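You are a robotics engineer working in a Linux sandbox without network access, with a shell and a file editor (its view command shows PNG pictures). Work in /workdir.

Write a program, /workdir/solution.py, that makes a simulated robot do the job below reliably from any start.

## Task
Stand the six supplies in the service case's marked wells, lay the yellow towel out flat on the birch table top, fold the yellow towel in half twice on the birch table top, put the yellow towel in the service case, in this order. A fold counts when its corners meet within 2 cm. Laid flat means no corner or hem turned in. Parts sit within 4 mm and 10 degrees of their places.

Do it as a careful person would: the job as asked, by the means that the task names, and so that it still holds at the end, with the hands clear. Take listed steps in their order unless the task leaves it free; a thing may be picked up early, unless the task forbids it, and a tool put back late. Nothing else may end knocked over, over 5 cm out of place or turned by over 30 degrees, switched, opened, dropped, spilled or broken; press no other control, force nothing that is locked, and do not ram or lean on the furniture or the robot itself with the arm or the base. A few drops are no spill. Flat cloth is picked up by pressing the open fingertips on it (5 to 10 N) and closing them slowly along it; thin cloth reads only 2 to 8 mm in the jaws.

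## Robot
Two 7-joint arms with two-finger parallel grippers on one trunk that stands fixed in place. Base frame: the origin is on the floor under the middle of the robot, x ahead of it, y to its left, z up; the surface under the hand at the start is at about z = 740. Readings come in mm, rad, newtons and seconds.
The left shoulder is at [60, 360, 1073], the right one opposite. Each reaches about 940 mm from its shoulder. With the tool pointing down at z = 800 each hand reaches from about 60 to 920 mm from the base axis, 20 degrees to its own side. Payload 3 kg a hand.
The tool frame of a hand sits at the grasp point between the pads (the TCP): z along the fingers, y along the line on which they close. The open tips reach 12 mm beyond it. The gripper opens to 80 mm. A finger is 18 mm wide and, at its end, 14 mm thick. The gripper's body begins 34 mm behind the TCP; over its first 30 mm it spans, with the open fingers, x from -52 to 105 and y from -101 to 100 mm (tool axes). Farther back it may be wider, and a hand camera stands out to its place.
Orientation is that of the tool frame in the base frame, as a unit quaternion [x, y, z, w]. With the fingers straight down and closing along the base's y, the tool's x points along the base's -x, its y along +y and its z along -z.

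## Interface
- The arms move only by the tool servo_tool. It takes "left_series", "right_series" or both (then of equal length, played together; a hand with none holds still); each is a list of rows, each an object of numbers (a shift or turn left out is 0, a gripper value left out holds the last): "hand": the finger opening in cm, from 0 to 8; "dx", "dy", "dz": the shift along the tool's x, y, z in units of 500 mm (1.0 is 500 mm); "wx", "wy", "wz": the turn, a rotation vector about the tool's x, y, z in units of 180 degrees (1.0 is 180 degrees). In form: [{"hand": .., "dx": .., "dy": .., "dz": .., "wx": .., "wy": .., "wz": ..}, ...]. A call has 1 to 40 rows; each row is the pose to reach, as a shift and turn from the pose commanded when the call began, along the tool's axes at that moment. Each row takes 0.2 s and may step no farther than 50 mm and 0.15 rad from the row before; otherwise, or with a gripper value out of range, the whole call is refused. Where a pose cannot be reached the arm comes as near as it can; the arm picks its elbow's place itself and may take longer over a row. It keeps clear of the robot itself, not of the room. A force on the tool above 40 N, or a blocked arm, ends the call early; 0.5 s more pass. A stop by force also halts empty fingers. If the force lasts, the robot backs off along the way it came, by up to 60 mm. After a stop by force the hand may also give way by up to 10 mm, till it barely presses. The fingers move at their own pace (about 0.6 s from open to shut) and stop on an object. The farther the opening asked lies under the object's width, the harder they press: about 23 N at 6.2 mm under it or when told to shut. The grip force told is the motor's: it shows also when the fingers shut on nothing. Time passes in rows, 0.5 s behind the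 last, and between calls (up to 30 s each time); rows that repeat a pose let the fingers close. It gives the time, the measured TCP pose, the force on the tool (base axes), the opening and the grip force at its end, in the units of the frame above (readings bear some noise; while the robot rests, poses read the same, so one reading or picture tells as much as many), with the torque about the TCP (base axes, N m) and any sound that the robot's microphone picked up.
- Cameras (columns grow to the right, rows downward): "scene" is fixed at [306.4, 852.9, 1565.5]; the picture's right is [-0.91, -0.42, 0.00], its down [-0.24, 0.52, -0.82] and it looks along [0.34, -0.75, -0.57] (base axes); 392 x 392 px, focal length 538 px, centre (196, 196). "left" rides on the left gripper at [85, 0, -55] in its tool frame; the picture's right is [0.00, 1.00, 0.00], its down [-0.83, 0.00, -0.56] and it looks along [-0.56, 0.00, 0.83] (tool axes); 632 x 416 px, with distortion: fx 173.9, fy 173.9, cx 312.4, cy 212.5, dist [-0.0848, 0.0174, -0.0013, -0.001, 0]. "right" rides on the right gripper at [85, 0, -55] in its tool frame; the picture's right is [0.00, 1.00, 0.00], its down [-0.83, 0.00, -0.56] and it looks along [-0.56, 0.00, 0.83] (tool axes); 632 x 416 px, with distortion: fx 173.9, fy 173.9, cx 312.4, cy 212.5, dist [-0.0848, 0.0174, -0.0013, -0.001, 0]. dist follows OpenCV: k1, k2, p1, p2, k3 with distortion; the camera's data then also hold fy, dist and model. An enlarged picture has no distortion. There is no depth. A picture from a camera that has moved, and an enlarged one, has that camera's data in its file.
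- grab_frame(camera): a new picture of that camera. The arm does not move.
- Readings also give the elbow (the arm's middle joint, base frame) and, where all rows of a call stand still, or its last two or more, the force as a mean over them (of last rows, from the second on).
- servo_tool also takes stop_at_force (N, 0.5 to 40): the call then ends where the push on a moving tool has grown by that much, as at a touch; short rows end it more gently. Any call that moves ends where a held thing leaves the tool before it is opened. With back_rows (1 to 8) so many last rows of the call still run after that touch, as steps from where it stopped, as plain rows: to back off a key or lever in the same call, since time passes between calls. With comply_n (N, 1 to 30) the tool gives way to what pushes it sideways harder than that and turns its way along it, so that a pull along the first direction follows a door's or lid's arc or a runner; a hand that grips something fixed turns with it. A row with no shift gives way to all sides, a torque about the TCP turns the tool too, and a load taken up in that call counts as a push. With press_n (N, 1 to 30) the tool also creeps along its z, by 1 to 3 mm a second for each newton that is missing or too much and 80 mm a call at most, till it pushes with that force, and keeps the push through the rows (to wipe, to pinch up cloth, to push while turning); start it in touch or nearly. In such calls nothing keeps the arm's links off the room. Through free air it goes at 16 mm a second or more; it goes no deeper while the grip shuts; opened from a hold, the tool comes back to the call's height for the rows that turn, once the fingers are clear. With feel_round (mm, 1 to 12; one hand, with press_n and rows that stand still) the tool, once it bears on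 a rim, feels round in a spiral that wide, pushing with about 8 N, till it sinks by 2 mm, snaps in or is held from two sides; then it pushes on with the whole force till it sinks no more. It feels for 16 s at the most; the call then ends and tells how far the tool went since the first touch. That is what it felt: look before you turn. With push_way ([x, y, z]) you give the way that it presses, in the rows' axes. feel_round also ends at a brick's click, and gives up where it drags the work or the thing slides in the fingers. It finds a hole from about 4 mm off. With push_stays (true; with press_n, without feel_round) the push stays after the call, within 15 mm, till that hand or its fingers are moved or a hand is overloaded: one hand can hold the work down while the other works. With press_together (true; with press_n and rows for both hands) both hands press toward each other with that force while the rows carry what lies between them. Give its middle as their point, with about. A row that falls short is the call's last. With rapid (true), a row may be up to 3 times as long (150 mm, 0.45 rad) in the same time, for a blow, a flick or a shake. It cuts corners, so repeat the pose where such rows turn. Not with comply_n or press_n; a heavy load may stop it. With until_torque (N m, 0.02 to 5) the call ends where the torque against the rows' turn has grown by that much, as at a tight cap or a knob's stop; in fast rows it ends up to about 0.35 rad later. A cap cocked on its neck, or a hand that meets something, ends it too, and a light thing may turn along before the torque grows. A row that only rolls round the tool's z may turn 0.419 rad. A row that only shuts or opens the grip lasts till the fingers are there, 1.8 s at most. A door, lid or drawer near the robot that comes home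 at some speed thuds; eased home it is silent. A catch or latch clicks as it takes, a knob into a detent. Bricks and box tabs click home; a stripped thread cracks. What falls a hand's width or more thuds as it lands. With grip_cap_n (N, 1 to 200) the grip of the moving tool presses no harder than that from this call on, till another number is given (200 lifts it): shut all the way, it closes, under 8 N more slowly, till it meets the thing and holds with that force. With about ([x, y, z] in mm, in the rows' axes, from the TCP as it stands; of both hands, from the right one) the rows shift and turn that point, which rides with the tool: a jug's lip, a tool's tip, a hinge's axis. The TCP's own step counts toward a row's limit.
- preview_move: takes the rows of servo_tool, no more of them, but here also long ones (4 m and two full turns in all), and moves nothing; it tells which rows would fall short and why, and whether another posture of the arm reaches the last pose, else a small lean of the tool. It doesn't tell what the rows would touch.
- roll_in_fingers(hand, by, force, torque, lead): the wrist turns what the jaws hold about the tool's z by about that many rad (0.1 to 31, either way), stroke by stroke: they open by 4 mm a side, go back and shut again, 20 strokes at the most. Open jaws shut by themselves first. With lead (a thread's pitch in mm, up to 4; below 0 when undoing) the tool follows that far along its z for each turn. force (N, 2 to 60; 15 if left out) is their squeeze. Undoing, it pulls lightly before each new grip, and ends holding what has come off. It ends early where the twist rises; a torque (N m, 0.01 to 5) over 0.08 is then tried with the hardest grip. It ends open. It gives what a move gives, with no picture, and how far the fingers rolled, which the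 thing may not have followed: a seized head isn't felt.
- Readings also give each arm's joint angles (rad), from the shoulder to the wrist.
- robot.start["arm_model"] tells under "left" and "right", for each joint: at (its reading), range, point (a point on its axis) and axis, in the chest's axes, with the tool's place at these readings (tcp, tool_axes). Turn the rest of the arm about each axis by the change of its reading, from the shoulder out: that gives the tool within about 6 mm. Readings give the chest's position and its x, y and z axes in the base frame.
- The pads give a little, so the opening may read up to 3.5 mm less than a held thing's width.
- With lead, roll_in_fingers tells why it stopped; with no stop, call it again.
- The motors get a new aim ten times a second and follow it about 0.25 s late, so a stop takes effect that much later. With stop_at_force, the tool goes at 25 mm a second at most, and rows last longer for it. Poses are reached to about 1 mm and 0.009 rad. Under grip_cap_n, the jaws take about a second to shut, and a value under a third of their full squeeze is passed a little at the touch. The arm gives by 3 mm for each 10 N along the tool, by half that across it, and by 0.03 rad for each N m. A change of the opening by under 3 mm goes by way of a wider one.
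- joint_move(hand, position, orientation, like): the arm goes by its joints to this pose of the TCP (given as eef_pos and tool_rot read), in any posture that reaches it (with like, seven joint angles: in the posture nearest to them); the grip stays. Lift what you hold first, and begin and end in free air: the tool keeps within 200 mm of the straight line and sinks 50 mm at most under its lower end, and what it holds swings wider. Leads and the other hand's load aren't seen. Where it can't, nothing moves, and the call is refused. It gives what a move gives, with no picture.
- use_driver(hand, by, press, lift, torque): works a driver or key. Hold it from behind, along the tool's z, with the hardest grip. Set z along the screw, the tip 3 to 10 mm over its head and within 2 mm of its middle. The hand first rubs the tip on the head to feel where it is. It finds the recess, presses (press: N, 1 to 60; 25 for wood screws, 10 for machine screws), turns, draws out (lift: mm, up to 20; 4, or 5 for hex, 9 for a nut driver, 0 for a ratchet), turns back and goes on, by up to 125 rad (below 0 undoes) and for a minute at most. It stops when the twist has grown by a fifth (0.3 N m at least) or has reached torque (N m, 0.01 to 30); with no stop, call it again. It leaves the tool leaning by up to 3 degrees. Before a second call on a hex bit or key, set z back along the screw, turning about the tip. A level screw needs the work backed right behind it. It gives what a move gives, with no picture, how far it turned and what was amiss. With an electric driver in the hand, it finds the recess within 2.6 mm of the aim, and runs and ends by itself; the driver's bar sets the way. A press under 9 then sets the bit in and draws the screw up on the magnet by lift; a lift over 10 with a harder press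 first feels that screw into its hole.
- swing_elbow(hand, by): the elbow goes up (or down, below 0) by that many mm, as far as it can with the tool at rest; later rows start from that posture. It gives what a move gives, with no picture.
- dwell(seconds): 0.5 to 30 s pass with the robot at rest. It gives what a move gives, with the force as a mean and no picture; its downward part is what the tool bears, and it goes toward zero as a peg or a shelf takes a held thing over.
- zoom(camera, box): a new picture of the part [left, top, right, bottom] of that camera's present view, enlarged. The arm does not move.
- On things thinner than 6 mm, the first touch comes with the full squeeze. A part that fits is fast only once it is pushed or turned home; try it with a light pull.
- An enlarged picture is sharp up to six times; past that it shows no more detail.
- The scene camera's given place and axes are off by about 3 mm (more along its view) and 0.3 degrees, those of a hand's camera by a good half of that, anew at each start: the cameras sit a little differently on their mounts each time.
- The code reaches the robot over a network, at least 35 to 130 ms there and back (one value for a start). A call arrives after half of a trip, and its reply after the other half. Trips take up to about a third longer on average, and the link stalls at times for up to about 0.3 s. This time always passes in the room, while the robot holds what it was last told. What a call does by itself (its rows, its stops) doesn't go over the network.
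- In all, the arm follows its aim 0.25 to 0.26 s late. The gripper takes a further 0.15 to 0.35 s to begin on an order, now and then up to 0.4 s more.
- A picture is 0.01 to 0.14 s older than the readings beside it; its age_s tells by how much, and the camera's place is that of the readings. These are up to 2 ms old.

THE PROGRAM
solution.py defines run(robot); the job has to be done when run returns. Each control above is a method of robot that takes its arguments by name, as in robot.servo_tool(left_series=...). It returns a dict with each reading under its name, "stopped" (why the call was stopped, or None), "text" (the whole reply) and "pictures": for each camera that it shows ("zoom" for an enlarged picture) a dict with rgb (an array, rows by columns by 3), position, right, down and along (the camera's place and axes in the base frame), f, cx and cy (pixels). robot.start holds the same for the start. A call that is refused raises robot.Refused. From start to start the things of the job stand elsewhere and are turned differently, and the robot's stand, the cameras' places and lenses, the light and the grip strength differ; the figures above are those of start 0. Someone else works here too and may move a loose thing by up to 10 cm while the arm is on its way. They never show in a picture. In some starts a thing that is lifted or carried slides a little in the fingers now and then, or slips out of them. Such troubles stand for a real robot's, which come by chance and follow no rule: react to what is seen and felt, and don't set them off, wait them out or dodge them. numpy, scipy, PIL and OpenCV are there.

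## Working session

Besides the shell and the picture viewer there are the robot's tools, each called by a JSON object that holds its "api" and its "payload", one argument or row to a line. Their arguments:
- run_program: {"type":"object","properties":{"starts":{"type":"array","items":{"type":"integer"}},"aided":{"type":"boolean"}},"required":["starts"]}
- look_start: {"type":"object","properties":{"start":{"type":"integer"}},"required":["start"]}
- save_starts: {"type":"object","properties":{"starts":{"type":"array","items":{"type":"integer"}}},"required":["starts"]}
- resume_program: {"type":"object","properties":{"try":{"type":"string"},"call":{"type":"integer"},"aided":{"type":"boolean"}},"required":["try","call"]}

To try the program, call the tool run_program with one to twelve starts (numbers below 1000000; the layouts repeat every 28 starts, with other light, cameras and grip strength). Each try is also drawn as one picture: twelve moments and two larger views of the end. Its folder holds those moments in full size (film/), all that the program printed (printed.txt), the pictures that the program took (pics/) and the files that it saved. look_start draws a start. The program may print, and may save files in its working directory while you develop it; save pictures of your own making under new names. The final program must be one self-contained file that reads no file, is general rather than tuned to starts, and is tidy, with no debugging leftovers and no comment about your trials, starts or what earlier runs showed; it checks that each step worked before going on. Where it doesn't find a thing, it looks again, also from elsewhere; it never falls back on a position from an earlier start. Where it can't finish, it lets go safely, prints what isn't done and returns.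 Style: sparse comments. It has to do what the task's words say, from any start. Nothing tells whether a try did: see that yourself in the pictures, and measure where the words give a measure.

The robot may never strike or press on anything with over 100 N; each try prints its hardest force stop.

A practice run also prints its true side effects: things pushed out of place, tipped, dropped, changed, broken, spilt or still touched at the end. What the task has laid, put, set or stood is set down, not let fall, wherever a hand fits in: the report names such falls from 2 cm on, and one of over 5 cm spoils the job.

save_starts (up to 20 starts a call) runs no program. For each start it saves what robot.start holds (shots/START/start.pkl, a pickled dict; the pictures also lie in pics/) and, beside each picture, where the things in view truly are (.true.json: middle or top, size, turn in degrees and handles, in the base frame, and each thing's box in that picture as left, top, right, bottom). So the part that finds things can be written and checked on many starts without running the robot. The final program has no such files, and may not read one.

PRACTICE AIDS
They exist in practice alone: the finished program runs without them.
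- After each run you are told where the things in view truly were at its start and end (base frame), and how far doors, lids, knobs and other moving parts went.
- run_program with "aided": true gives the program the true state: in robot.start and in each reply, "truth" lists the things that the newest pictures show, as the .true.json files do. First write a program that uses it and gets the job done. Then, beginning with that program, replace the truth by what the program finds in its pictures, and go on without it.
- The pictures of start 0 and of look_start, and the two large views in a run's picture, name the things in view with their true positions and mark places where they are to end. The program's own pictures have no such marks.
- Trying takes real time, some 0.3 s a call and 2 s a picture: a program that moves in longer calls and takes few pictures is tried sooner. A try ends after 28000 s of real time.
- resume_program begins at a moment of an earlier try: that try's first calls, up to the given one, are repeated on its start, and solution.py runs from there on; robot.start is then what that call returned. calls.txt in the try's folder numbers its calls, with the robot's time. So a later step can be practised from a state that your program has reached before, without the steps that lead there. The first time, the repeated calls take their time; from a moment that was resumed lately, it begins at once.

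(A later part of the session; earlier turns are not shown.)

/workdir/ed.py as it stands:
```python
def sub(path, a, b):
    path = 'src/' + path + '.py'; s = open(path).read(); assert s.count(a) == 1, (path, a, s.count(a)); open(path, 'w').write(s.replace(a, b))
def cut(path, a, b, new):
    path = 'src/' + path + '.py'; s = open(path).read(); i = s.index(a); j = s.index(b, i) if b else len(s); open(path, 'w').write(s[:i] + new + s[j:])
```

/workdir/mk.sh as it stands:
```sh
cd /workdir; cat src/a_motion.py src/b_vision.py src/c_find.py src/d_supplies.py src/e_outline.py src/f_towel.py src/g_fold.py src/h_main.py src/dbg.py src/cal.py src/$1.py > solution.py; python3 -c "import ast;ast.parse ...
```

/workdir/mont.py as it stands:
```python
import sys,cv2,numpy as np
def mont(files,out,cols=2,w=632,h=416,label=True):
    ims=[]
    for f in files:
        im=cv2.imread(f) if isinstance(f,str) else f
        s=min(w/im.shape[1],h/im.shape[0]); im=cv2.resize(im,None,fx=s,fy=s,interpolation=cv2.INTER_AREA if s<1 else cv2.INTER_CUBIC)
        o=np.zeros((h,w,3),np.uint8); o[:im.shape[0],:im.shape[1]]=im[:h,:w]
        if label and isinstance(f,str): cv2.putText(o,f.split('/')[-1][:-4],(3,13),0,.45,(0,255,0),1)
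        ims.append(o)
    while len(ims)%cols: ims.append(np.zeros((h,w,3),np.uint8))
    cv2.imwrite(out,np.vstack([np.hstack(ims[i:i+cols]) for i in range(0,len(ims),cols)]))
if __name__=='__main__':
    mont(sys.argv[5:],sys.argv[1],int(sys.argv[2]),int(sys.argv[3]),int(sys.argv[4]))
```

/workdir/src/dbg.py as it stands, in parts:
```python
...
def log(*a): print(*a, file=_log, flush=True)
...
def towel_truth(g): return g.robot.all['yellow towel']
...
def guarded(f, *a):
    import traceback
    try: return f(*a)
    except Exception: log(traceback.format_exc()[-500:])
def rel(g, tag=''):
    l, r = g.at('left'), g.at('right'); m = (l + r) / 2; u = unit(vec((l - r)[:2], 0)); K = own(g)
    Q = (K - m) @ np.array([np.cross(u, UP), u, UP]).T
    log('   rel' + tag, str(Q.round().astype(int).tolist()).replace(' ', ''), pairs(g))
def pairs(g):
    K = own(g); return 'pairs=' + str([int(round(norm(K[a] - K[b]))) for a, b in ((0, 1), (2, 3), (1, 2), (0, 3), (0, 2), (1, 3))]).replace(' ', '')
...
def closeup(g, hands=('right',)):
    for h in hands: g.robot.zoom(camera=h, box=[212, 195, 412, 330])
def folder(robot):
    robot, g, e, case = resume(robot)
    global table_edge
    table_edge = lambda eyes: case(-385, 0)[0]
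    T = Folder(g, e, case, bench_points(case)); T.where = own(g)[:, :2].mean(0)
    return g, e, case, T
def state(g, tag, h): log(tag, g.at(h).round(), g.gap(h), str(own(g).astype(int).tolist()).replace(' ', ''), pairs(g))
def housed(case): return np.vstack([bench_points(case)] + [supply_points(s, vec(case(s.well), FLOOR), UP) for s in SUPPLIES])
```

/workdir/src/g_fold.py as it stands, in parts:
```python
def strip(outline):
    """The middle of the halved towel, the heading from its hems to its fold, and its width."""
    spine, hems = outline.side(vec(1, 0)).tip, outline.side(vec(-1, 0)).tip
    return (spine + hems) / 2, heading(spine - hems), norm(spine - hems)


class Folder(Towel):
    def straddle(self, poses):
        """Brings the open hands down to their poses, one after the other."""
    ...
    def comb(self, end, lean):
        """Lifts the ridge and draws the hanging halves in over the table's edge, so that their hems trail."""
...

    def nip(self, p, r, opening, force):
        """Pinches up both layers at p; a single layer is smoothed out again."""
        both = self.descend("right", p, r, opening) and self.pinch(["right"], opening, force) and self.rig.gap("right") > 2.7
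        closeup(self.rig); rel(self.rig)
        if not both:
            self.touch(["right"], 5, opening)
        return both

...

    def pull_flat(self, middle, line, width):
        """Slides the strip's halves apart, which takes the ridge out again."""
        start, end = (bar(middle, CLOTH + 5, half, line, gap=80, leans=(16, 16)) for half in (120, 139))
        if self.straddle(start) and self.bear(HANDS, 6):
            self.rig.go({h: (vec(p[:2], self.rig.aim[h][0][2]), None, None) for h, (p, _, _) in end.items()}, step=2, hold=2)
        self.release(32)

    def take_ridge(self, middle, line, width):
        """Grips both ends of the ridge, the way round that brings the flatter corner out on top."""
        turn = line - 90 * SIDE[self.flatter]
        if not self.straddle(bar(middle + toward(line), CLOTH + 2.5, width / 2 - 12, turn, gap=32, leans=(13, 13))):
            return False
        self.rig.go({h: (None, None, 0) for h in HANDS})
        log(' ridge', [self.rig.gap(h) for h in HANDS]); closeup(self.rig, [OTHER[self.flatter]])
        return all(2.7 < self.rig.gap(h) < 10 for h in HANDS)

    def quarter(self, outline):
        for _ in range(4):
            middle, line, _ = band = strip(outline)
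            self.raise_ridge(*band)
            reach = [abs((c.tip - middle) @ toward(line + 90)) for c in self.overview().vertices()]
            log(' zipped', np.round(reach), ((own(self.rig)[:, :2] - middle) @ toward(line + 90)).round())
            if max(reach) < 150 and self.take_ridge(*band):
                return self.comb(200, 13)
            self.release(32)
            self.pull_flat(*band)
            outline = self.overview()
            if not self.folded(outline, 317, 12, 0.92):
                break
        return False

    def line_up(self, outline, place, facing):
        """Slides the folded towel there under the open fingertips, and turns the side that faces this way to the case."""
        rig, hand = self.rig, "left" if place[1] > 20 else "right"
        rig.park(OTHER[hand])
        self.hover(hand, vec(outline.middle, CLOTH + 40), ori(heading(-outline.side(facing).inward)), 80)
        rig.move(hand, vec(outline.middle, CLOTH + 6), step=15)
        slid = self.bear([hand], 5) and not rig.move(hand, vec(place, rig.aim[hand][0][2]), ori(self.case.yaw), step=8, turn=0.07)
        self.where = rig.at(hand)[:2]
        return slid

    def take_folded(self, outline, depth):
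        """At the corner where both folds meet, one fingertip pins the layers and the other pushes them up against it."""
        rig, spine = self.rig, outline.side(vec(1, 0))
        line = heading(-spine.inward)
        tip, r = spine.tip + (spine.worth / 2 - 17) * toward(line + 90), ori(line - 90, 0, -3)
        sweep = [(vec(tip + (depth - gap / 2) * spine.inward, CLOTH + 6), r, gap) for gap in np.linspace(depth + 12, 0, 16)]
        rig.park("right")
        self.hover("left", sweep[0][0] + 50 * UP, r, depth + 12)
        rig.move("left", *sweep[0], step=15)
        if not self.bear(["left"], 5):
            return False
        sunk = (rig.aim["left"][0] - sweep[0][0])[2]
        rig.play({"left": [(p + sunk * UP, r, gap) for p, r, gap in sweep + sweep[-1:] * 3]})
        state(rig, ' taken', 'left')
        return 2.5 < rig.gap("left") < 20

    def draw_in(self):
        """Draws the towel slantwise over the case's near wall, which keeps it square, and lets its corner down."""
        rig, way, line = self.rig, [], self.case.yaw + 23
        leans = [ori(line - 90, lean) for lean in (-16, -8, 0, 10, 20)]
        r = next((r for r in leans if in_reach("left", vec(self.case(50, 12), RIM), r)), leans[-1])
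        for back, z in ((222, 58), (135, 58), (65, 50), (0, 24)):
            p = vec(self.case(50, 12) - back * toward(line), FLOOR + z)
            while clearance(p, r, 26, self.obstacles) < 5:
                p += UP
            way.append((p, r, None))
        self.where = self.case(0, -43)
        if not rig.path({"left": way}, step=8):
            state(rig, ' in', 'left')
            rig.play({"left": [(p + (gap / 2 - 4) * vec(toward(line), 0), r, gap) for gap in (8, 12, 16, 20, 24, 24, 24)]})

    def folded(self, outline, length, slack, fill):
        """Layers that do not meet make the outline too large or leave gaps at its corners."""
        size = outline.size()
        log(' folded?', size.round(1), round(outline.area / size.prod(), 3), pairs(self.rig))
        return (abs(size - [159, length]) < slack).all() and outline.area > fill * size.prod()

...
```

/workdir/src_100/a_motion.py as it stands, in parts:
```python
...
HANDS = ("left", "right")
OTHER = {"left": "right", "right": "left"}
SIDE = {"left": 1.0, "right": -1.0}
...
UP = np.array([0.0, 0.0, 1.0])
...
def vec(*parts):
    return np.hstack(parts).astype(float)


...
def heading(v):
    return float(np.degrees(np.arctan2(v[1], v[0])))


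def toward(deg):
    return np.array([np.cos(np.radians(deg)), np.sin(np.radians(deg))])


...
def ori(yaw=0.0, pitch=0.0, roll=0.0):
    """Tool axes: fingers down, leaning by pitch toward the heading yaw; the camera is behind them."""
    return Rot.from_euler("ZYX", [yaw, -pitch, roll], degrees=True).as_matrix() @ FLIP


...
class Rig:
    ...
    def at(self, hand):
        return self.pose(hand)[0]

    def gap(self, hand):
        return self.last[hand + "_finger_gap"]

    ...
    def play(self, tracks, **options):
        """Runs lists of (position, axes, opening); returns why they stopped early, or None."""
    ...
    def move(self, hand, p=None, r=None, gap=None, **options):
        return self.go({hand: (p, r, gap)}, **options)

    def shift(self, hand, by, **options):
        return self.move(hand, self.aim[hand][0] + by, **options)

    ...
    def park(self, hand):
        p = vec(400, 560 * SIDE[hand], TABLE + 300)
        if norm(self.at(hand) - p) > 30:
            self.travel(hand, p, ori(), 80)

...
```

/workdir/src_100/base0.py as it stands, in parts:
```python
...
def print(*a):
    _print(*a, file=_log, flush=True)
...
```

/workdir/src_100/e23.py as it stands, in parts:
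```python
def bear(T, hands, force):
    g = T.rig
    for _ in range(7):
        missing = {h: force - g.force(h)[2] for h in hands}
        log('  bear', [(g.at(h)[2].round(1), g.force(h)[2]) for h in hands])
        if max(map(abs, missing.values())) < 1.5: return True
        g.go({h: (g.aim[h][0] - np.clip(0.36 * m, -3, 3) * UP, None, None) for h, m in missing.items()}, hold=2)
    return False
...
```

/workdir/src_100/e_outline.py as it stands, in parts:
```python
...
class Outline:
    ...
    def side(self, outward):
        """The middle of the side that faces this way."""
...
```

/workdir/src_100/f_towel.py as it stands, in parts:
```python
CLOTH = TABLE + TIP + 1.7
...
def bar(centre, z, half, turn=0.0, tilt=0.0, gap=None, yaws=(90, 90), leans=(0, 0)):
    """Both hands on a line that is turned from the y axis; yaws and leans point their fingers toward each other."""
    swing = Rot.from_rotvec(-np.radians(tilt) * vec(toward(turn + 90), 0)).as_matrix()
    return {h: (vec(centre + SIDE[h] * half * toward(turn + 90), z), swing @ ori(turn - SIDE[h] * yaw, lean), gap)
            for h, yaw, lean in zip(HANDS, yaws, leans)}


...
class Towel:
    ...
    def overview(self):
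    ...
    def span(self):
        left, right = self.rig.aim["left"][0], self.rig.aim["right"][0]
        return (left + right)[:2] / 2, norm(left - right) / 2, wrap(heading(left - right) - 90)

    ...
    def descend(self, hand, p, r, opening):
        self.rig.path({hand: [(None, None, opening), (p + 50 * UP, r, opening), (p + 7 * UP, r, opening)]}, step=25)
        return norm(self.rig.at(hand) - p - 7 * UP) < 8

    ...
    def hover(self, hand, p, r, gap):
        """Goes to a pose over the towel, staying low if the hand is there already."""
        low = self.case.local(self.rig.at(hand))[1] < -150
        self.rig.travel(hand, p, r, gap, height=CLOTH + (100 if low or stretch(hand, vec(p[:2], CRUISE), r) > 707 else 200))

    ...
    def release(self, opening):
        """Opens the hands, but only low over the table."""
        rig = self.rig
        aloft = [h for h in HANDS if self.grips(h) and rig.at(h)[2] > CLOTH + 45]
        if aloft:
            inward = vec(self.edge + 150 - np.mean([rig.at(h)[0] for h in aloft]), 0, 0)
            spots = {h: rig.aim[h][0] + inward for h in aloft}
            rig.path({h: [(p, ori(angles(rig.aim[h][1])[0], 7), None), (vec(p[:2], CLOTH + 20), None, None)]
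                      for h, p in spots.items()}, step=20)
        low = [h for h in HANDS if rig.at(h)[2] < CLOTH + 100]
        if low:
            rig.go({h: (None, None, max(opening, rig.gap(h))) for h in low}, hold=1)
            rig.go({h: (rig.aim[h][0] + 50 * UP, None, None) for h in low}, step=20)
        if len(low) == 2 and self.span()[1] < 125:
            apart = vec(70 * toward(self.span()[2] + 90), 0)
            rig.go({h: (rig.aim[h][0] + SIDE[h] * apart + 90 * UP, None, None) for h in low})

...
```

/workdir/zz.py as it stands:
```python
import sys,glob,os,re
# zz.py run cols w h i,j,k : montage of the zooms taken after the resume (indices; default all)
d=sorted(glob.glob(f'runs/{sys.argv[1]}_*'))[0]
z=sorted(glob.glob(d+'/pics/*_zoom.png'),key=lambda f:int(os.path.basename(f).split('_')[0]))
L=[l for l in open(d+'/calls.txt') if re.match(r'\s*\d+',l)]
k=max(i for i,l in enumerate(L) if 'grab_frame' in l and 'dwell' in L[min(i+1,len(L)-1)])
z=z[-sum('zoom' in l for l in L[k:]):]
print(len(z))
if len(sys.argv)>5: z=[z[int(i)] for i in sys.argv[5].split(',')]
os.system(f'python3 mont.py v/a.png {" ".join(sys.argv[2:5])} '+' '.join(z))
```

{"api": "resume_program", "payload": {
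  "try": "100_start0",
  "call": 121,
  "aided": true
}}

```text
start 0: the program ran to its end; ended at 407 s after 77 calls; force stops 1, the hardest at 40 N; side effects: none; picture: runs/108_start0/film.png
truly, at the start (base frame, mm): air duster can middle [828.0, 158.0, 789.0], turned -57.0 degrees; screen cleaner bottle middle [848.0, -76.0, 781.0], turned 119.0 degrees; foam swab tube middle [849.0, 237.0, 782.0], turned -38.0 degrees; thermal paste jar middle [776.0, -109.0, 763.0], turned -56.0 degrees; fan oil bottle middle [833.0, -10.0, 773.0], turned 117.0 degrees; solder coil tube middle [869.0, 47.0, 776.0], turned 113.0 degrees; yellow towel middle [671.0, -217.0, 762.0], its own corners [[778.0, -180.0, 751.0], [730.0, -235.0, 741.0], [642.0, -309.0, 751.0], [615.0, -114.0, 741.0]], 19% lying open; birch table top top [711.0, 15.0, 740.0], turned 90.0 degrees; service case top [671.0, 47.0, 747.0], turned 90.0 degrees; tube amplifier chassis middle [691.0, 565.0, 799.0], turned -90.0 degrees; preamp tube middle [699.0, 777.0, 782.0], turned -10.0 degrees; blue t-shirt middle [556.0, -604.0, 781.0], its own corners (two of the hem, then the upper outer ends) [[420.0, -560.0, 742.0], [556.0, -586.0, 741.0], [470.0, -680.0, 743.0], [486.0, -525.0, 741.0]], the middle of its top edge [695.0, -612.0, 749.0], 13% lying open
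truly, at the end (base frame, mm): air duster can middle [828.0, 158.0, 789.0], turned -57.0 degrees; screen cleaner bottle middle [848.0, -76.0, 781.0], turned 119.0 degrees; foam swab tube middle [849.0, 237.0, 782.0], turned -38.0 degrees; thermal paste jar middle [776.0, -109.0, 763.0], turned -56.0 degrees; fan oil bottle middle [833.0, -10.0, 773.0], turned 117.0 degrees; solder coil tube middle [869.0, 47.0, 776.0], turned 113.0 degrees; yellow towel middle [424.0, -5.0, 742.0], its own corners [[356.0, -158.0, 754.0], [357.0, -158.0, 751.0], [351.0, 153.0, 741.0], [351.0, 151.0, 743.0]], 52% lying open; birch table top top [711.0, 15.0, 740.0], turned 90.0 degrees; service case top [671.0, 47.0, 747.0], turned 90.0 degrees; service case middle [671.0, 90.0, 756.0], turned -90.0 degrees; amplifier knob middle [621.0, 305.0, 749.0], turned -65.0 degrees; amplifier knob middle [677.0, 305.0, 749.0], turned -110.0 degrees; amplifier knob middle [621.0, 365.0, 749.0], turned -130.0 degrees; amplifier knob middle [677.0, 365.0, 749.0], turned -30.0 degrees; fuse cap middle [733.0, 305.0, 753.0], turned -90.0 degrees; amplifier knob middle [733.0, 365.0, 749.0], turned -80.0 degrees
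```

```bash
cd /workdir; grep -v "^view" runs/108*/log.txt | cut -c1-200; python3 zz.py 108 4 360 245 2,3,4,5,6,7,8,9,10,11,12,13,14,15,16,17
```

```text
edge 286.0 296.0
  bear [(np.float64(753.8), np.float64(9.31))]
 9.78 0.0 [ 375. -147.  754.] 18.0 [[355,-153,751],[354,-155,744],[350,158,741],[350,156,743]] pairs=[7,3,313,309,311,311]
 17.12 0.21 [ 375. -138.  760.] 12.7 [[359,-137,756],[359,-139,753],[350,158,741],[350,156,743]] pairs=[4,3,297,293,296,295]
   [19] stopped in row 8 (right hand): the force on the tool passed its limit at 40 N (the readings are from after the stop); the commanded pose is now the measured one
 5.8 0.01 [ 375. -134.  758.] 2.9 [[356,-132,760],[364,-136,750],[349,156,741],[350,154,743]] pairs=[13,3,293,287,289,290]
 up [ 375. -119.  783.] 2.9 [[356,-117,785],[363,-122,774],[349,156,741],[350,154,743]] pairs=[14,3,280,274,277,278]
  bear [(np.float64(755.4), np.float64(6.52))]
 7.39 -0.09 [372. 144. 756.] 17.2 [[348,-156,753],[353,-158,750],[344,147,741],[345,145,748]] pairs=[6,7,305,301,303,303]
 14.51 -0.1 [371. 137. 761.] 12.8 [[348,-156,753],[353,-158,750],[344,147,742],[344,145,744]] pairs=[6,3,305,301,303,303]
 16.74 -0.19 [372. 132. 759.] 0.1 [[348,-157,753],[352,-159,750],[344,148,742],[345,147,745]] pairs=[5,3,307,304,305,306]
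 up [373. 115. 776.] 0.1 [[348,-157,753],[352,-159,750],[345,148,741],[344,146,743]] pairs=[5,3,307,303,305,305]
  bear [(np.float64(755.0), np.float64(7.81))]
   [49] stopped in row 9 (right hand): the held thing left the tool; the commanded pose is now the measured one
 1.4 0.01 [ 494. -146.  755.] 15.0 [[348,-155,753],[352,-157,751],[346,147,741],[346,145,743]] pairs=[5,3,304,300,302,302]
 12.63 0.14 [ 496. -138.  760.] 12.4 [[352,-157,753],[356,-158,751],[346,147,741],[346,145,743]] pairs=[5,3,305,302,304,303]
 20.2 0.09 [ 494. -130.  758.] 1.8 [[357,-159,754],[358,-158,751],[346,148,741],[346,145,743]] pairs=[3,4,306,304,307,303]
 up [ 490. -116.  774.] 1.8 [[361,-157,754],[363,-157,751],[346,148,741],[346,145,743]] pairs=[4,4,306,303,306,303]
  bear [(np.float64(754.0), np.float64(8.83))]
 7.49 -0.05 [492. 147. 754.] 16.6 [[355,-163,754],[356,-163,751],[348,148,741],[348,146,743]] pairs=[3,3,311,309,311,309]
 14.61 -0.27 [492. 139. 759.] 12.4 [[355,-163,754],[356,-163,751],[348,148,741],[348,146,743]] pairs=[3,3,311,309,311,309]
 14.7 -0.12 [492. 134. 757.] 0.1 [[355,-161,754],[357,-161,751],[347,149,741],[347,147,743]] pairs=[4,3,310,308,310,308]
 up [492. 116. 774.] 0.1 [[355,-162,754],[357,-161,751],[348,149,741],[348,147,743]] pairs=[4,3,310,309,311,308]
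18
```

View /workdir/v/a.png

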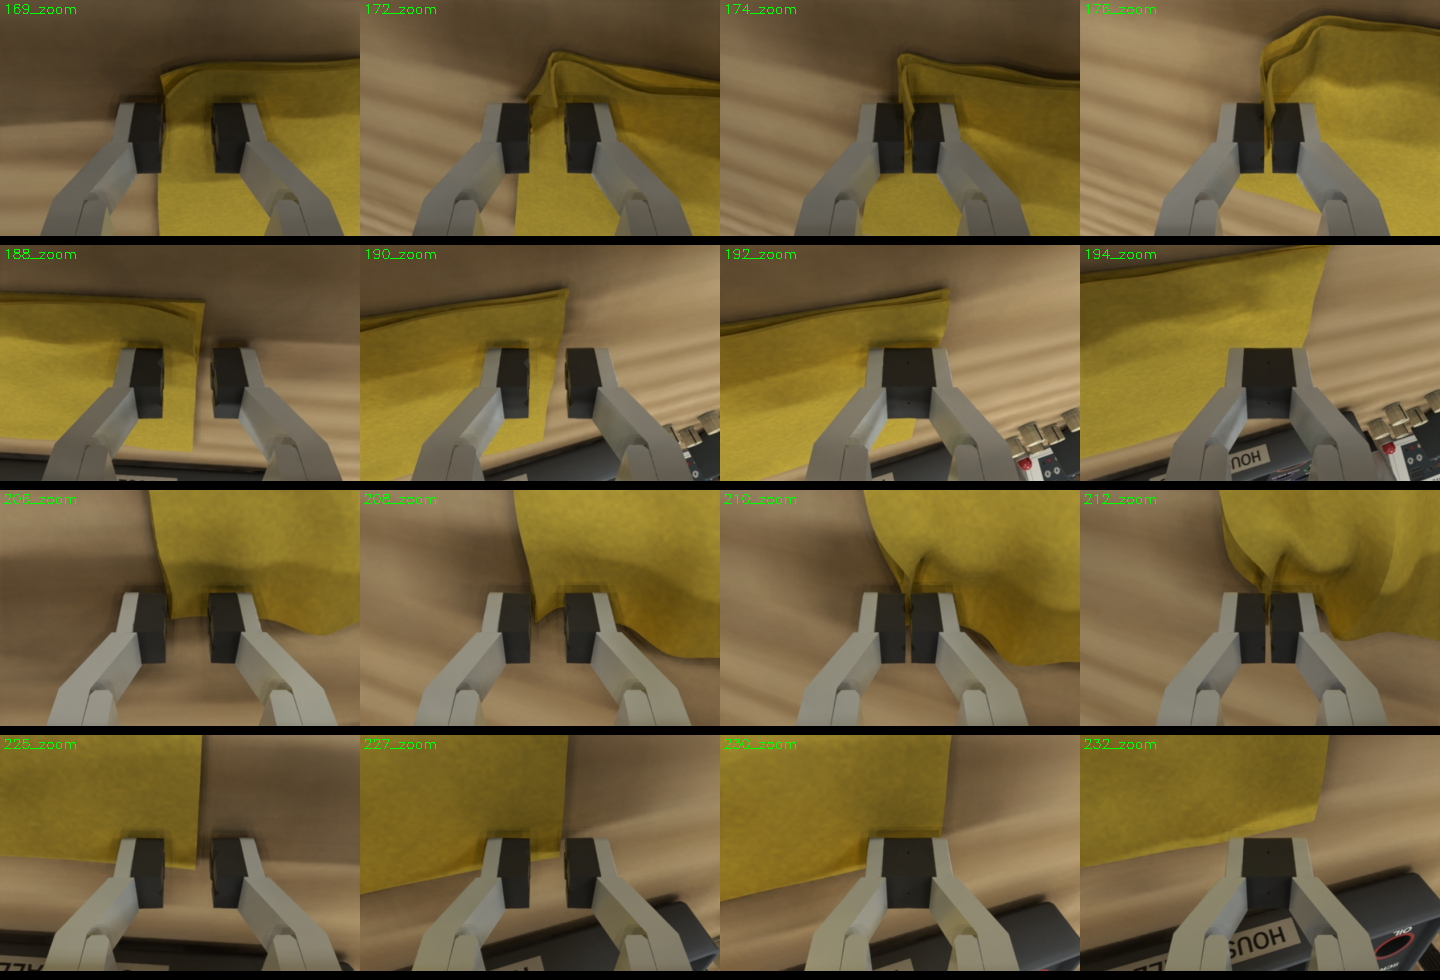

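```bash
cd /workdir; cat > src/e32.py <<'E'
def run(robot):
    g, e, case, T = folder(robot); T.obstacles = housed(case); T.where = vec(towel_truth(g)['centre'][:2])
    def go():
        middle, line, width = strip(T.overview()); h = 'right'
        edge = case(0, 0)[1] > 150
        if edge:
            T.straddle(bar(middle - 20 * toward(line), CLOTH + 5, 118, line, gap=80, leans=(16, 16))); T.bear(HANDS, 4)
            end = bar(vec(T.edge - 11 + width / 2 - 20, middle[1]), 0, 119, 0, leans=(16, 16))
            g.go({k: (vec(p[:2], g.aim[k][0][2]), r, None) for k, (p, r, _) in end.items()}, step=4); T.release(30)
            middle, line, width = strip(T.overview()); log(middle, line, width, T.edge); state(g, 'slid', h)
        g.park('left')
        def spot(col, inset, z): return vec(middle + (inset - width / 2) * toward(line) + 19.8 * col * toward(line + 90), z)
        def slow(col, inset, opening, force, lean):
            r = ori(line, lean)
            T.descend(h, spot(col, inset, CLOTH), r, opening); T.bear([h], force); log(' before', pairs(g))
            p = g.aim[h][0]
            g.play({h: [(p, r, gap) for gap in np.arange(opening - 4, 17, -4)] + [(p, r, 18)] * 3})
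            closeup(g); log(col, opening, force, g.gap(h), g.at(h), pairs(g))
            g.play({h: [(p, r, gap) for gap in np.arange(22, opening, 4)] + [(p, r, opening)] * 2}); g.shift(h, 30 * UP)
        T.hover(h, spot(0, 12, CLOTH + 50), ori(line), 48)
        if edge:
            slow(-5, 11, 48, 7, 13); slow(5, 7, 48, 7, 13); slow(0, 7, 48, 7, 20)
        else:
            slow(-5, 10, 48, 18, 0); slow(5, 11, 48, 12, 13)
            r = ori(line + 90, 0, -2.6)
            sweep = [(spot(0, 42 - gap / 2, CLOTH + 4), r, gap) for gap in np.linspace(50, 22, 10)]
            T.hover(h, sweep[0][0] + 50 * UP, r, 50); g.move(h, *sweep[0], step=15); T.bear([h], 8)
            sunk = (g.aim[h][0] - sweep[0][0])[2]
            g.play({h: [(p + sunk * UP, r, gap) for p, r, gap in sweep + sweep[-1:] * 2]}); closeup(g); T.release(40); closeup(g)
            slow(0, 16, 48, 7, 0)
    guarded(go)
E
sh mk.sh e32
```

```text
(no output)
```

{"api": "resume_program", "payload": {
  "try": "100_start0",
  "call": 121,
  "aided": true
}}

```text
start 0: the program ran to its end; ended at 379 s after 49 calls; force stops 2, the hardest at 40 N; side effects: none; picture: runs/109_start0/film.png
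truly, at the start (base frame, mm): air duster can middle [828.0, 158.0, 789.0], turned -57.0 degrees; screen cleaner bottle middle [848.0, -76.0, 781.0], turned 119.0 degrees; foam swab tube middle [849.0, 237.0, 782.0], turned -38.0 degrees; thermal paste jar middle [776.0, -109.0, 763.0], turned -56.0 degrees; fan oil bottle middle [833.0, -10.0, 773.0], turned 117.0 degrees; solder coil tube middle [869.0, 47.0, 776.0], turned 113.0 degrees; yellow towel middle [671.0, -217.0, 762.0], its own corners [[778.0, -180.0, 751.0], [730.0, -235.0, 741.0], [642.0, -309.0, 751.0], [615.0, -114.0, 741.0]], 19% lying open; birch table top top [711.0, 15.0, 740.0], turned 90.0 degrees; service case top [671.0, 47.0, 747.0], turned 90.0 degrees; tube amplifier chassis middle [691.0, 565.0, 799.0], turned -90.0 degrees; preamp tube middle [699.0, 777.0, 782.0], turned -10.0 degrees; blue t-shirt middle [556.0, -604.0, 781.0], its own corners (two of the hem, then the upper outer ends) [[420.0, -560.0, 742.0], [556.0, -586.0, 741.0], [470.0, -680.0, 743.0], [486.0, -525.0, 741.0]], the middle of its top edge [695.0, -612.0, 749.0], 13% lying open
truly, at the end (base frame, mm): air duster can middle [828.0, 158.0, 789.0], turned -57.0 degrees; screen cleaner bottle middle [848.0, -76.0, 781.0], turned 119.0 degrees; foam swab tube middle [849.0, 237.0, 782.0], turned -38.0 degrees; thermal paste jar middle [776.0, -109.0, 763.0], turned -56.0 degrees; fan oil bottle middle [833.0, -10.0, 773.0], turned 117.0 degrees; solder coil tube middle [869.0, 47.0, 776.0], turned 113.0 degrees; yellow towel middle [423.0, -3.0, 743.0], its own corners [[348.0, -150.0, 748.0], [350.0, -154.0, 748.0], [345.0, 149.0, 741.0], [342.0, 143.0, 742.0]], 50% lying open; birch table top top [711.0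, 15.0, 740.0], turned 90.0 degrees; service case top [671.0, 47.0, 747.0], turned 90.0 degrees; service case middle [671.0, 90.0, 756.0], turned -90.0 degrees; tube amplifier chassis middle [691.0, 565.0, 799.0], turned -90.0 degrees; amplifier knob middle [621.0, 305.0, 749.0], turned -65.0 degrees; amplifier knob middle [621.0, 365.0, 749.0], turned -130.0 degrees; amplifier knob middle [677.0, 305.0, 749.0], turned -110.0 degrees; amplifier knob middle [677.0, 365.0, 749.0], turned -30.0 degrees
```

{"api": "resume_program", "payload": {
  "try": "100_start3",
  "call": 134,
  "aided": true
}}

```text
start 3: the program ran to its end; ended at 417 s after 61 calls; force stops 1, the hardest at 40 N; side effects: none; picture: runs/110_start3/film.png
truly, at the start (base frame, mm): air duster can middle [809.0, 240.0, 789.0], turned -155.0 degrees; screen cleaner bottle middle [820.0, 2.0, 781.0], turned 170.0 degrees; foam swab tube middle [793.0, 318.0, 782.0], turned -17.0 degrees; thermal paste jar middle [778.0, 113.0, 763.0], turned -98.0 degrees; fan oil bottle middle [739.0, -26.0, 773.0], turned 1.0 degrees; solder coil tube middle [786.0, 182.0, 776.0], turned 40.0 degrees; yellow towel middle [585.0, -127.0, 759.0], its own corners [[707.0, -152.0, 744.0], [634.0, -182.0, 741.0], [528.0, -202.0, 742.0], [582.0, 13.0, 741.0]], 31% lying open; birch table top top [661.0, 115.0, 740.0], turned 90.0 degrees; service case top [621.0, 147.0, 747.0], turned 90.0 degrees; service case middle [621.0, 190.0, 756.0], turned -90.0 degrees; amplifier knob middle [571.0, 405.0, 749.0], turned -65.0 degrees; amplifier knob middle [627.0, 405.0, 749.0], turned -110.0 degrees; blue t-shirt middle [506.0, -504.0, 781.0], its own corners (two of the hem, then the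 upper outer ends) [[370.0, -460.0, 742.0], [506.0, -486.0, 741.0], [420.0, -580.0, 743.0], [436.0, -425.0, 741.0]], the middle of its top edge [645.0, -512.0, 749.0], 13% lying open; amplifier knob middle [571.0, 465.0, 749.0], turned -130.0 degrees; fuse cap middle [683.0, 405.0, 753.0], turned -90.0 degrees; amplifier knob middle [627.0, 465.0, 749.0], turned -30.0 degrees
truly, at the end (base frame, mm): air duster can middle [809.0, 240.0, 789.0], turned -155.0 degrees; screen cleaner bottle middle [820.0, 2.0, 781.0], turned 170.0 degrees; foam swab tube middle [793.0, 318.0, 782.0], turned -17.0 degrees; thermal paste jar middle [778.0, 113.0, 763.0], turned -98.0 degrees; fan oil bottle middle [739.0, -26.0, 773.0], turned 1.0 degrees; solder coil tube middle [786.0, 182.0, 776.0], turned 40.0 degrees; yellow towel middle [288.0, 1.0, 741.0], its own corners [[213.0, 151.0, 737.0], [230.0, -141.0, 719.0], [211.0, -145.0, 735.0], [213.0, 149.0, 738.0]], 49% lying open; birch table top top [661.0, 115.0, 740.0], turned 90.0 degrees; service case top [621.0, 147.0, 747.0], turned 90.0 degrees; amplifier knob middle [571.0, 465.0, 749.0], turned -130.0 degrees; amplifier knob middle [571.0, 405.0, 749.0], turned -65.0 degrees; tube amplifier chassis middle [641.0, 665.0, 799.0], turned -90.0 degrees; amplifier knob middle [627.0, 465.0, 749.0], turned -30.0 degrees; amplifier knob middle [627.0, 405.0, 749.0], turned -110.0 degrees; amplifier knob middle [683.0, 465.0, 749.0], turned -80.0 degrees; fuse cap middle [683.0, 405.0, 753.0], turned -90.0 degrees
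```

```bash
cd /workdir; grep -hv "^view" runs/109*/log.txt runs/110*/log.txt | cut -c1-200; python3 mont.py v/a.png 4 390 270 $(ls -v runs/109*/pics/*zoom.png | tail -5) $(ls -v runs/110*/pics/*zoom.png | tail -3)
```

```text
edge 286.0 296.0
   [14] stopped in row 3 (right hand): the force on the tool passed its limit at 40 N (the readings are from after the stop); the commanded pose is now the measured one
   [17] stopped in row 3 (right hand): the force on the tool passed its limit at 40 N (the readings are from after the stop); the commanded pose is now the measured one
  bear [(np.float64(754.9), np.float64(6.73))]
 before pairs=[1,3,318,316,318,316]
-5 48 18 17.8 [365.  -99.5 755.2] pairs=[8,4,287,282,286,283]
  bear [(np.float64(756.6), np.float64(10.62))]
 before pairs=[2,6,301,298,302,297]
5 48 12 17.0 [359.7  98.3 756.7] pairs=[2,12,298,285,297,286]
  bear [(np.float64(754.7), np.float64(7.32))]
  bear [(np.float64(755.0), np.float64(5.84))]
 before pairs=[2,2,298,294,296,296]
0 48 7 17.4 [ 3.664e+02 -5.000e-01  7.550e+02] pairs=[5,4,282,274,278,278]
edge 236.0 246.0
  bear [(np.float64(756.7), np.float64(3.64)), (np.float64(756.7), np.float64(4.1))]
   [23] left hand out of reach, approached as far as the arm can: row 2 (row 2: joint 6, 7 at its end (1 is at the shoulder); short by 17.0 mm and 0.0 rad)
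   REFUSED joint_move it found no way there; nothing moved
   [24] left hand out of reach, approached as far as the arm can: row 1 (row 1: joint 6, 7 at its end (1 is at the shoulder); short by 22.0 mm and 0.087 rad)
   [25] right hand out of reach, approached as far as the arm can: row 2 (row 2: joint 6, 7 at its end (1 is at the shoulder); short by 18.0 mm and 0.0 rad)
   [28] left hand out of reach, approached as far as the arm can: row 1 (row 1: joint 6, 7 at its end (1 is at the shoulder); short by 15.0 mm and 0.0 rad)
[3.04889761e+02 1.16146349e-01] 0.6807455571260169 158.48272110986954 236.0
slid [ 4.260e+02 -1.000e+00  1.049e+03] 79.8 [[230,160,742],[229,-156,739],[230,-157,748],[230,157,743]] pairs=[316,314,9,3,317,313]
  bear [(np.float64(756.0), np.float64(6.75))]
 before pairs=[316,314,6,3,317,313]
-5 48 7 17.3 [238.7 -99.2 756.1] pairs=[286,280,16,3,283,283]
   [41] stopped in row 6 (right hand): the force on the tool passed its limit at 40 N (the readings are from after the stop); the commanded pose is now the measured one
  bear [(np.float64(754.6), np.float64(5.64))]
 before pairs=[299,298,18,4,301,296]
5 48 7 15.1 [232.4  98.7 754.4] pairs=[280,278,23,4,282,276]
  bear [(np.float64(754.5), np.float64(6.88))]
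 before pairs=[297,297,22,3,300,294]
0 48 7 17.9 [2.311e+02 2.000e-01 7.539e+02] pairs=[265,267,29,3,270,262]
```

View /workdir/v/a.png

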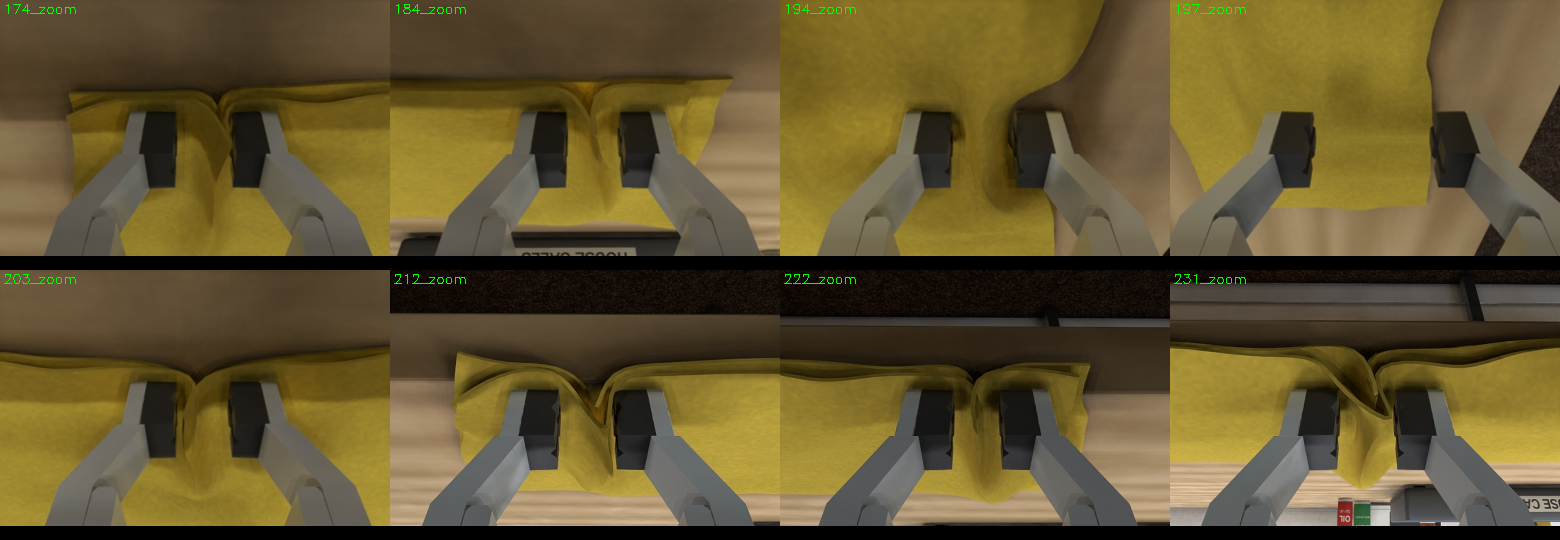

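```bash
cd /workdir; python3 - <<'E'
from ed import *
cut('g_fold','    def nip(self','    def pull_flat(self','''    def plough(self, hand, tip, inward, depth, rest):
        """One fingertip pins the cloth behind its edge; the other, flush with the table, pushes all layers up against it."""
        rig, r = self.rig, ori(heading(inward) + 90 * SIDE[hand] * np.sign(-inward[0]), 0, 2.8 * SIDE[hand] * np.sign(inward[0]))
        sweep = [(vec(tip + (depth - gap / 2) * inward, CLOTH + 6), r, gap) for gap in np.linspace(depth + 12, rest, 16)]
        rig.park(OTHER[hand])
        self.hover(hand, sweep[0][0] + 50 * UP, r, depth + 12)
        rig.move(hand, *sweep[0], step=15)
        if not self.bear([hand], 6):
            return False
        sunk = (rig.aim[hand][0] - sweep[0][0])[2]
        return not rig.play({hand: [(p + sunk * UP, r, gap) for p, r, gap in sweep + sweep[-1:] * 3]})

''')
cut('g_fold','    def take_ridge(self','    def line_up(self','''    def take_ridge(self, middle, line, width):
        """Pinches up both ends of the middle line, the way round that brings the flatter corner out on top."""
        rig, near, hems = self.rig, OTHER[self.flatter], middle - width / 2 * toward(line)
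        # The lower hem only rises with the upper one where it has been rucked before.
        self.plough(near, hems, toward(line), 42, 22)
        closeup(rig, [near])
        self.release(40)
        poses = bar(middle + 4 * toward(line), CLOTH + 6, width / 2 - 14, line - 90 * SIDE[self.flatter], gap=46, leans=(14, 14))
        if not (self.straddle(poses) and self.bear(HANDS, 7)):
            return False
        closeup(rig, [near]); rel(rig)
        rig.play({h: [(*rig.aim[h], gap) for gap in (42, 38, 34, 30, 26, 22, 18, 16, 16, 16)] for h in HANDS})
        closeup(rig, [near, OTHER[near]]); rel(rig)
        rig.go({h: (rig.aim[h][0] + 1.5 * UP, None, 0) for h in HANDS}, hold=5)
        log(' ridge', [rig.gap(h) for h in (near, OTHER[near])]); closeup(rig, [near])
        return all(2.2 < rig.gap(h) < 10 for h in HANDS)

    def quarter(self, outline):
        for _ in range(4):
            if self.take_ridge(*strip(outline)):
                return self.comb(200, 14)
            self.release(32)
            self.pull_flat(*strip(outline))
            outline = self.overview()
            if not self.folded(outline, 317, 12, 0.92):
                break
        return False

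''')
cut('g_fold','    def take_folded(self','    def draw_in(self','''    def take_folded(self, outline, depth):
        """Grips the corner where both folds meet."""
        spine = outline.side(vec(1, 0))
        self.plough("left", spine.tip + (spine.worth / 2 - 17) * toward(heading(spine.inward) - 90), spine.inward, depth, 0)
        state(self.rig, ' taken', 'left')
        return 2.5 < self.rig.gap("left") < 20

''')
sub('f_towel',"apart = vec(70 * toward(self.span()[2] + 90), 0)","apart = vec(20 * toward(self.span()[2] + 90) + [0, 70], 0)")
E
python3 -c "
import numpy as np
for S in (1,-1):
  for ix,hd in ((1,0),(-1,180)): print(S,ix,hd+90*S*np.sign(-ix),2.8*S*np.sign(ix))"; sh mk.sh e31
```

```text
1 1 -90 2.8
1 -1 270 -2.8
-1 1 90 -2.8
-1 -1 90 2.8
```

{"api": "resume_program", "payload": {
  "try": "100_start0",
  "call": 121,
  "aided": true
}}

```text
start 0: the program ran to its end; ended at 378 s after 42 calls; force stops 0; side effects: none; picture: runs/111_start0/film.png
truly, at the start (base frame, mm): air duster can middle [828.0, 158.0, 789.0], turned -57.0 degrees; screen cleaner bottle middle [848.0, -76.0, 781.0], turned 119.0 degrees; foam swab tube middle [849.0, 237.0, 782.0], turned -38.0 degrees; thermal paste jar middle [776.0, -109.0, 763.0], turned -56.0 degrees; fan oil bottle middle [833.0, -10.0, 773.0], turned 117.0 degrees; solder coil tube middle [869.0, 47.0, 776.0], turned 113.0 degrees; yellow towel middle [671.0, -217.0, 762.0], its own corners [[778.0, -180.0, 751.0], [730.0, -235.0, 741.0], [642.0, -309.0, 751.0], [615.0, -114.0, 741.0]], 19% lying open; birch table top top [711.0, 15.0, 740.0], turned 90.0 degrees; service case top [671.0, 47.0, 747.0], turned 90.0 degrees; tube amplifier chassis middle [691.0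, 565.0, 799.0], turned -90.0 degrees; preamp tube middle [699.0, 777.0, 782.0], turned -10.0 degrees; blue t-shirt middle [556.0, -604.0, 781.0], its own corners (two of the hem, then the upper outer ends) [[420.0, -560.0, 742.0], [556.0, -586.0, 741.0], [470.0, -680.0, 743.0], [486.0, -525.0, 741.0]], the middle of its top edge [695.0, -612.0, 749.0], 13% lying open
truly, at the end (base frame, mm): air duster can middle [828.0, 158.0, 789.0], turned -57.0 degrees; screen cleaner bottle middle [848.0, -76.0, 781.0], turned 119.0 degrees; foam swab tube middle [849.0, 237.0, 782.0], turned -38.0 degrees; thermal paste jar middle [776.0, -109.0, 763.0], turned -56.0 degrees; fan oil bottle middle [833.0, -10.0, 773.0], turned 117.0 degrees; solder coil tube middle [869.0, 47.0, 776.0], turned 113.0 degrees; yellow towel middle [417.0, -5.0, 744.0], its own corners [[345.0, -77.0, 741.0], [338.0, -75.0, 741.0], [333.0, -75.0, 743.0], [340.0, -76.0, 747.0]], 27% lying open; birch table top top [711.0, 15.0, 740.0], turned 90.0 degrees; service case top [671.0, 47.0, 747.0], turned 90.0 degrees; service case middle [671.0, 90.0, 756.0], turned -90.0 degrees; tube amplifier chassis middle [691.0, 565.0, 799.0], turned -90.0 degrees; amplifier knob middle [621.0, 365.0, 749.0], turned -130.0 degrees; amplifier knob middle [621.0, 305.0, 749.0], turned -65.0 degrees; amplifier knob middle [677.0, 365.0, 749.0], turned -30.0 degrees
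```

{"api": "resume_program", "payload": {
  "try": "100_start3",
  "call": 134,
  "aided": true
}}

```text
start 3: the program ran to its end; ended at 387 s after 43 calls; force stops 0; side effects: none; picture: runs/112_start3/film.png
truly, at the start (base frame, mm): air duster can middle [809.0, 240.0, 789.0], turned -155.0 degrees; screen cleaner bottle middle [820.0, 2.0, 781.0], turned 170.0 degrees; foam swab tube middle [793.0, 318.0, 782.0], turned -17.0 degrees; thermal paste jar middle [778.0, 113.0, 763.0], turned -98.0 degrees; fan oil bottle middle [739.0, -26.0, 773.0], turned 1.0 degrees; solder coil tube middle [786.0, 182.0, 776.0], turned 40.0 degrees; yellow towel middle [585.0, -127.0, 759.0], its own corners [[707.0, -152.0, 744.0], [634.0, -182.0, 741.0], [528.0, -202.0, 742.0], [582.0, 13.0, 741.0]], 31% lying open; birch table top top [661.0, 115.0, 740.0], turned 90.0 degrees; service case top [621.0, 147.0, 747.0], turned 90.0 degrees; service case middle [621.0, 190.0, 756.0], turned -90.0 degrees; amplifier knob middle [571.0, 405.0, 749.0], turned -65.0 degrees; amplifier knob middle [627.0, 405.0, 749.0], turned -110.0 degrees; blue t-shirt middle [506.0, -504.0, 781.0], its own corners (two of the hem, then the upper outer ends) [[370.0, -460.0, 742.0], [506.0, -486.0, 741.0], [420.0, -580.0, 743.0], [436.0, -425.0, 741.0]], the middle of its top edge [645.0, -512.0, 749.0], 13% lying open; amplifier knob middle [571.0, 465.0, 749.0], turned -130.0 degrees; fuse cap middle [683.0, 405.0, 753.0], turned -90.0 degrees; amplifier knob middle [627.0, 465.0, 749.0], turned -30.0 degrees
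truly, at the end (base frame, mm): air duster can middle [809.0, 240.0, 789.0], turned -155.0 degrees; screen cleaner bottle middle [820.0, 2.0, 781.0], turned 170.0 degrees; foam swab tube middle [793.0, 318.0, 782.0], turned -17.0 degrees; thermal paste jar middle [778.0, 113.0, 763.0], turned -98.0 degrees; fan oil bottle middle [739.0, -26.0, 773.0], turned 1.0 degrees; solder coil tube middle [786.0, 182.0, 776.0], turned 40.0 degrees; yellow towel middle [421.0, 21.0, 761.0], its own corners [[410.0, -13.0, 749.0], [399.0, -24.0, 742.0], [375.0, -5.0, 741.0], [415.0, 48.0, 741.0]], 20% lying open; birch table top top [661.0, 115.0, 740.0], turned 90.0 degrees; service case top [621.0, 147.0, 747.0], turned 90.0 degrees; amplifier knob middle [571.0, 465.0, 749.0], turned -130.0 degrees; amplifier knob middle [571.0, 405.0, 749.0], turned -65.0 degrees; tube amplifier chassis middle [641.0, 665.0, 799.0], turned -90.0 degrees; amplifier knob middle [627.0, 465.0, 749.0], turned -30.0 degrees; amplifier knob middle [627.0, 405.0, 749.0], turned -110.0 degrees; amplifier knob middle [683.0, 465.0, 749.0], turned -80.0 degrees; service case middle [621.0, 190.0, 756.0], turned -90.0 degrees
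```

```bash
cd /workdir; grep -hv "^view" runs/111*/log.txt runs/112*/log.txt | cut -c1-200; python3 mont.py v/a.png 7 270 190 $(ls -v runs/111*/pics/*zoom.png | tail -7) $(ls -v runs/112*/pics/*zoom.png | tail -7)
```

```text
edge 286.0 296.0
 folded? [160.7 320.8] 0.964 pairs=[2,3,317,316,318,315]
  bear [(np.float64(754.2), np.float64(4.99))]
  bear [(np.float64(755.5), np.float64(7.37)), (np.float64(756.9), np.float64(8.02))]
   rel [[152,-84,-10],[151,-85,-11],[-158,-80,-15],[-156,-79,-13]] pairs=[2,3,309,308,310,307]
   rel [[139,-84,-10],[138,-84,-11],[-144,-80,-15],[-142,-80,-13]] pairs=[1,3,282,281,283,280]
 ridge [4.0, 5.2]
 grip [5.2, 4.0]
   rel [[137,-83,-10],[137,-82,-12],[-142,-80,-16],[-140,-79,-14]] pairs=[2,3,279,277,279,277]
   rel hang [[3,-79,-155],[2,-79,-156],[-8,-78,-160],[-12,-81,-141]] pairs=[1,20,11,21,12,21]
   rel land [[-138,-80,-20],[-144,-78,-20],[-150,-78,-17],[-143,-79,-13]] pairs=[6,8,7,9,13,7]
 folded? [161.5 163.4] 0.971 pairs=[7,8,5,8,12,6]
True True
edge 236.0 246.0
 folded? [160.7 321. ] 0.96 pairs=[317,316,9,3,319,314]
  bear [(np.float64(754.3), np.float64(5.58))]
  bear [(np.float64(756.7), np.float64(6.15)), (np.float64(755.5), np.float64(7.63))]
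   rel [[158,74,-14],[-152,82,-15],[-153,80,-7],[155,75,-13]] pairs=[310,308,8,3,311,307]
   rel [[145,75,-14],[-142,79,-15],[-140,79,-8],[142,75,-13]] pairs=[287,282,7,3,285,284]
 ridge [2.3, 3.5]
 grip [2.3, 3.5]
   rel [[145,73,-14],[-142,77,-15],[-136,78,-7],[139,74,-13]] pairs=[287,276,9,6,282,281]
   [38] left hand out of reach, approached as far as the arm can: row 2 (row 2: the arm would meet the other arm; short by 3.0 mm and 0.052 rad)
   [39] left hand out of reach, approached as far as the arm can: row 1 (row 1: the arm would meet the other arm; short by 4.0 mm and 0.07 rad)
 folded? [153.  160.4] 0.845 pairs=[17,66,31,62,37,74]
False False
```

View /workdir/v/a.png

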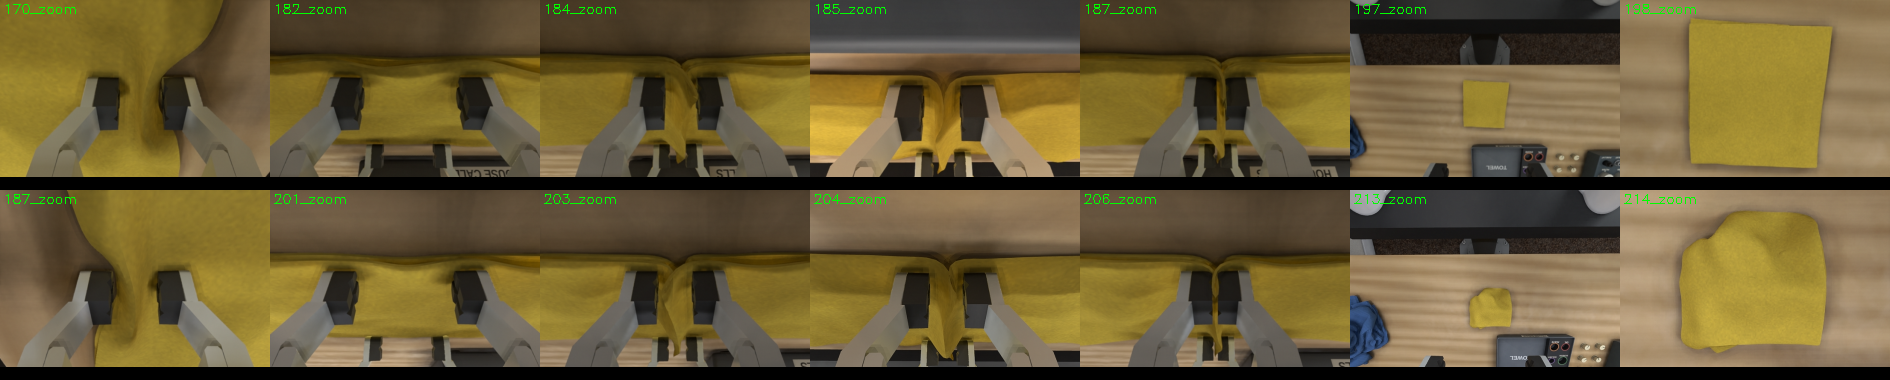

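```bash
cd /workdir && tail -12 runs/112*/calls.txt | cut -c1-150; python3 mont.py v/a.png 3 520 360 $(ls -v runs/112*/pics/*zoom.png | tail -6 | sed -n '1p;2p;4p') $(ls -v runs/112*/film/*.png | tail -5 | head -3); ls runs/112*/film
```

```text
166 367.2 s servo_tool
167 367.4 s zoom
168 367.5 s zoom
169 369.3 s servo_tool
170 369.4 s zoom
171 372.0 s servo_tool
172 374.0 s servo_tool
173 375.9 s servo_tool
174 380.8 s servo_tool
175 386.4 s servo_tool
176 386.6 s zoom
177 386.7 s zoom
00_316s.png
01_316s.png
02_317s.png
03_317s.png
04_335s.png
05_335s.png
06_354s.png
07_354s.png
08_374s.png
09_374s.png
10_387s.png
11_387s.png
```

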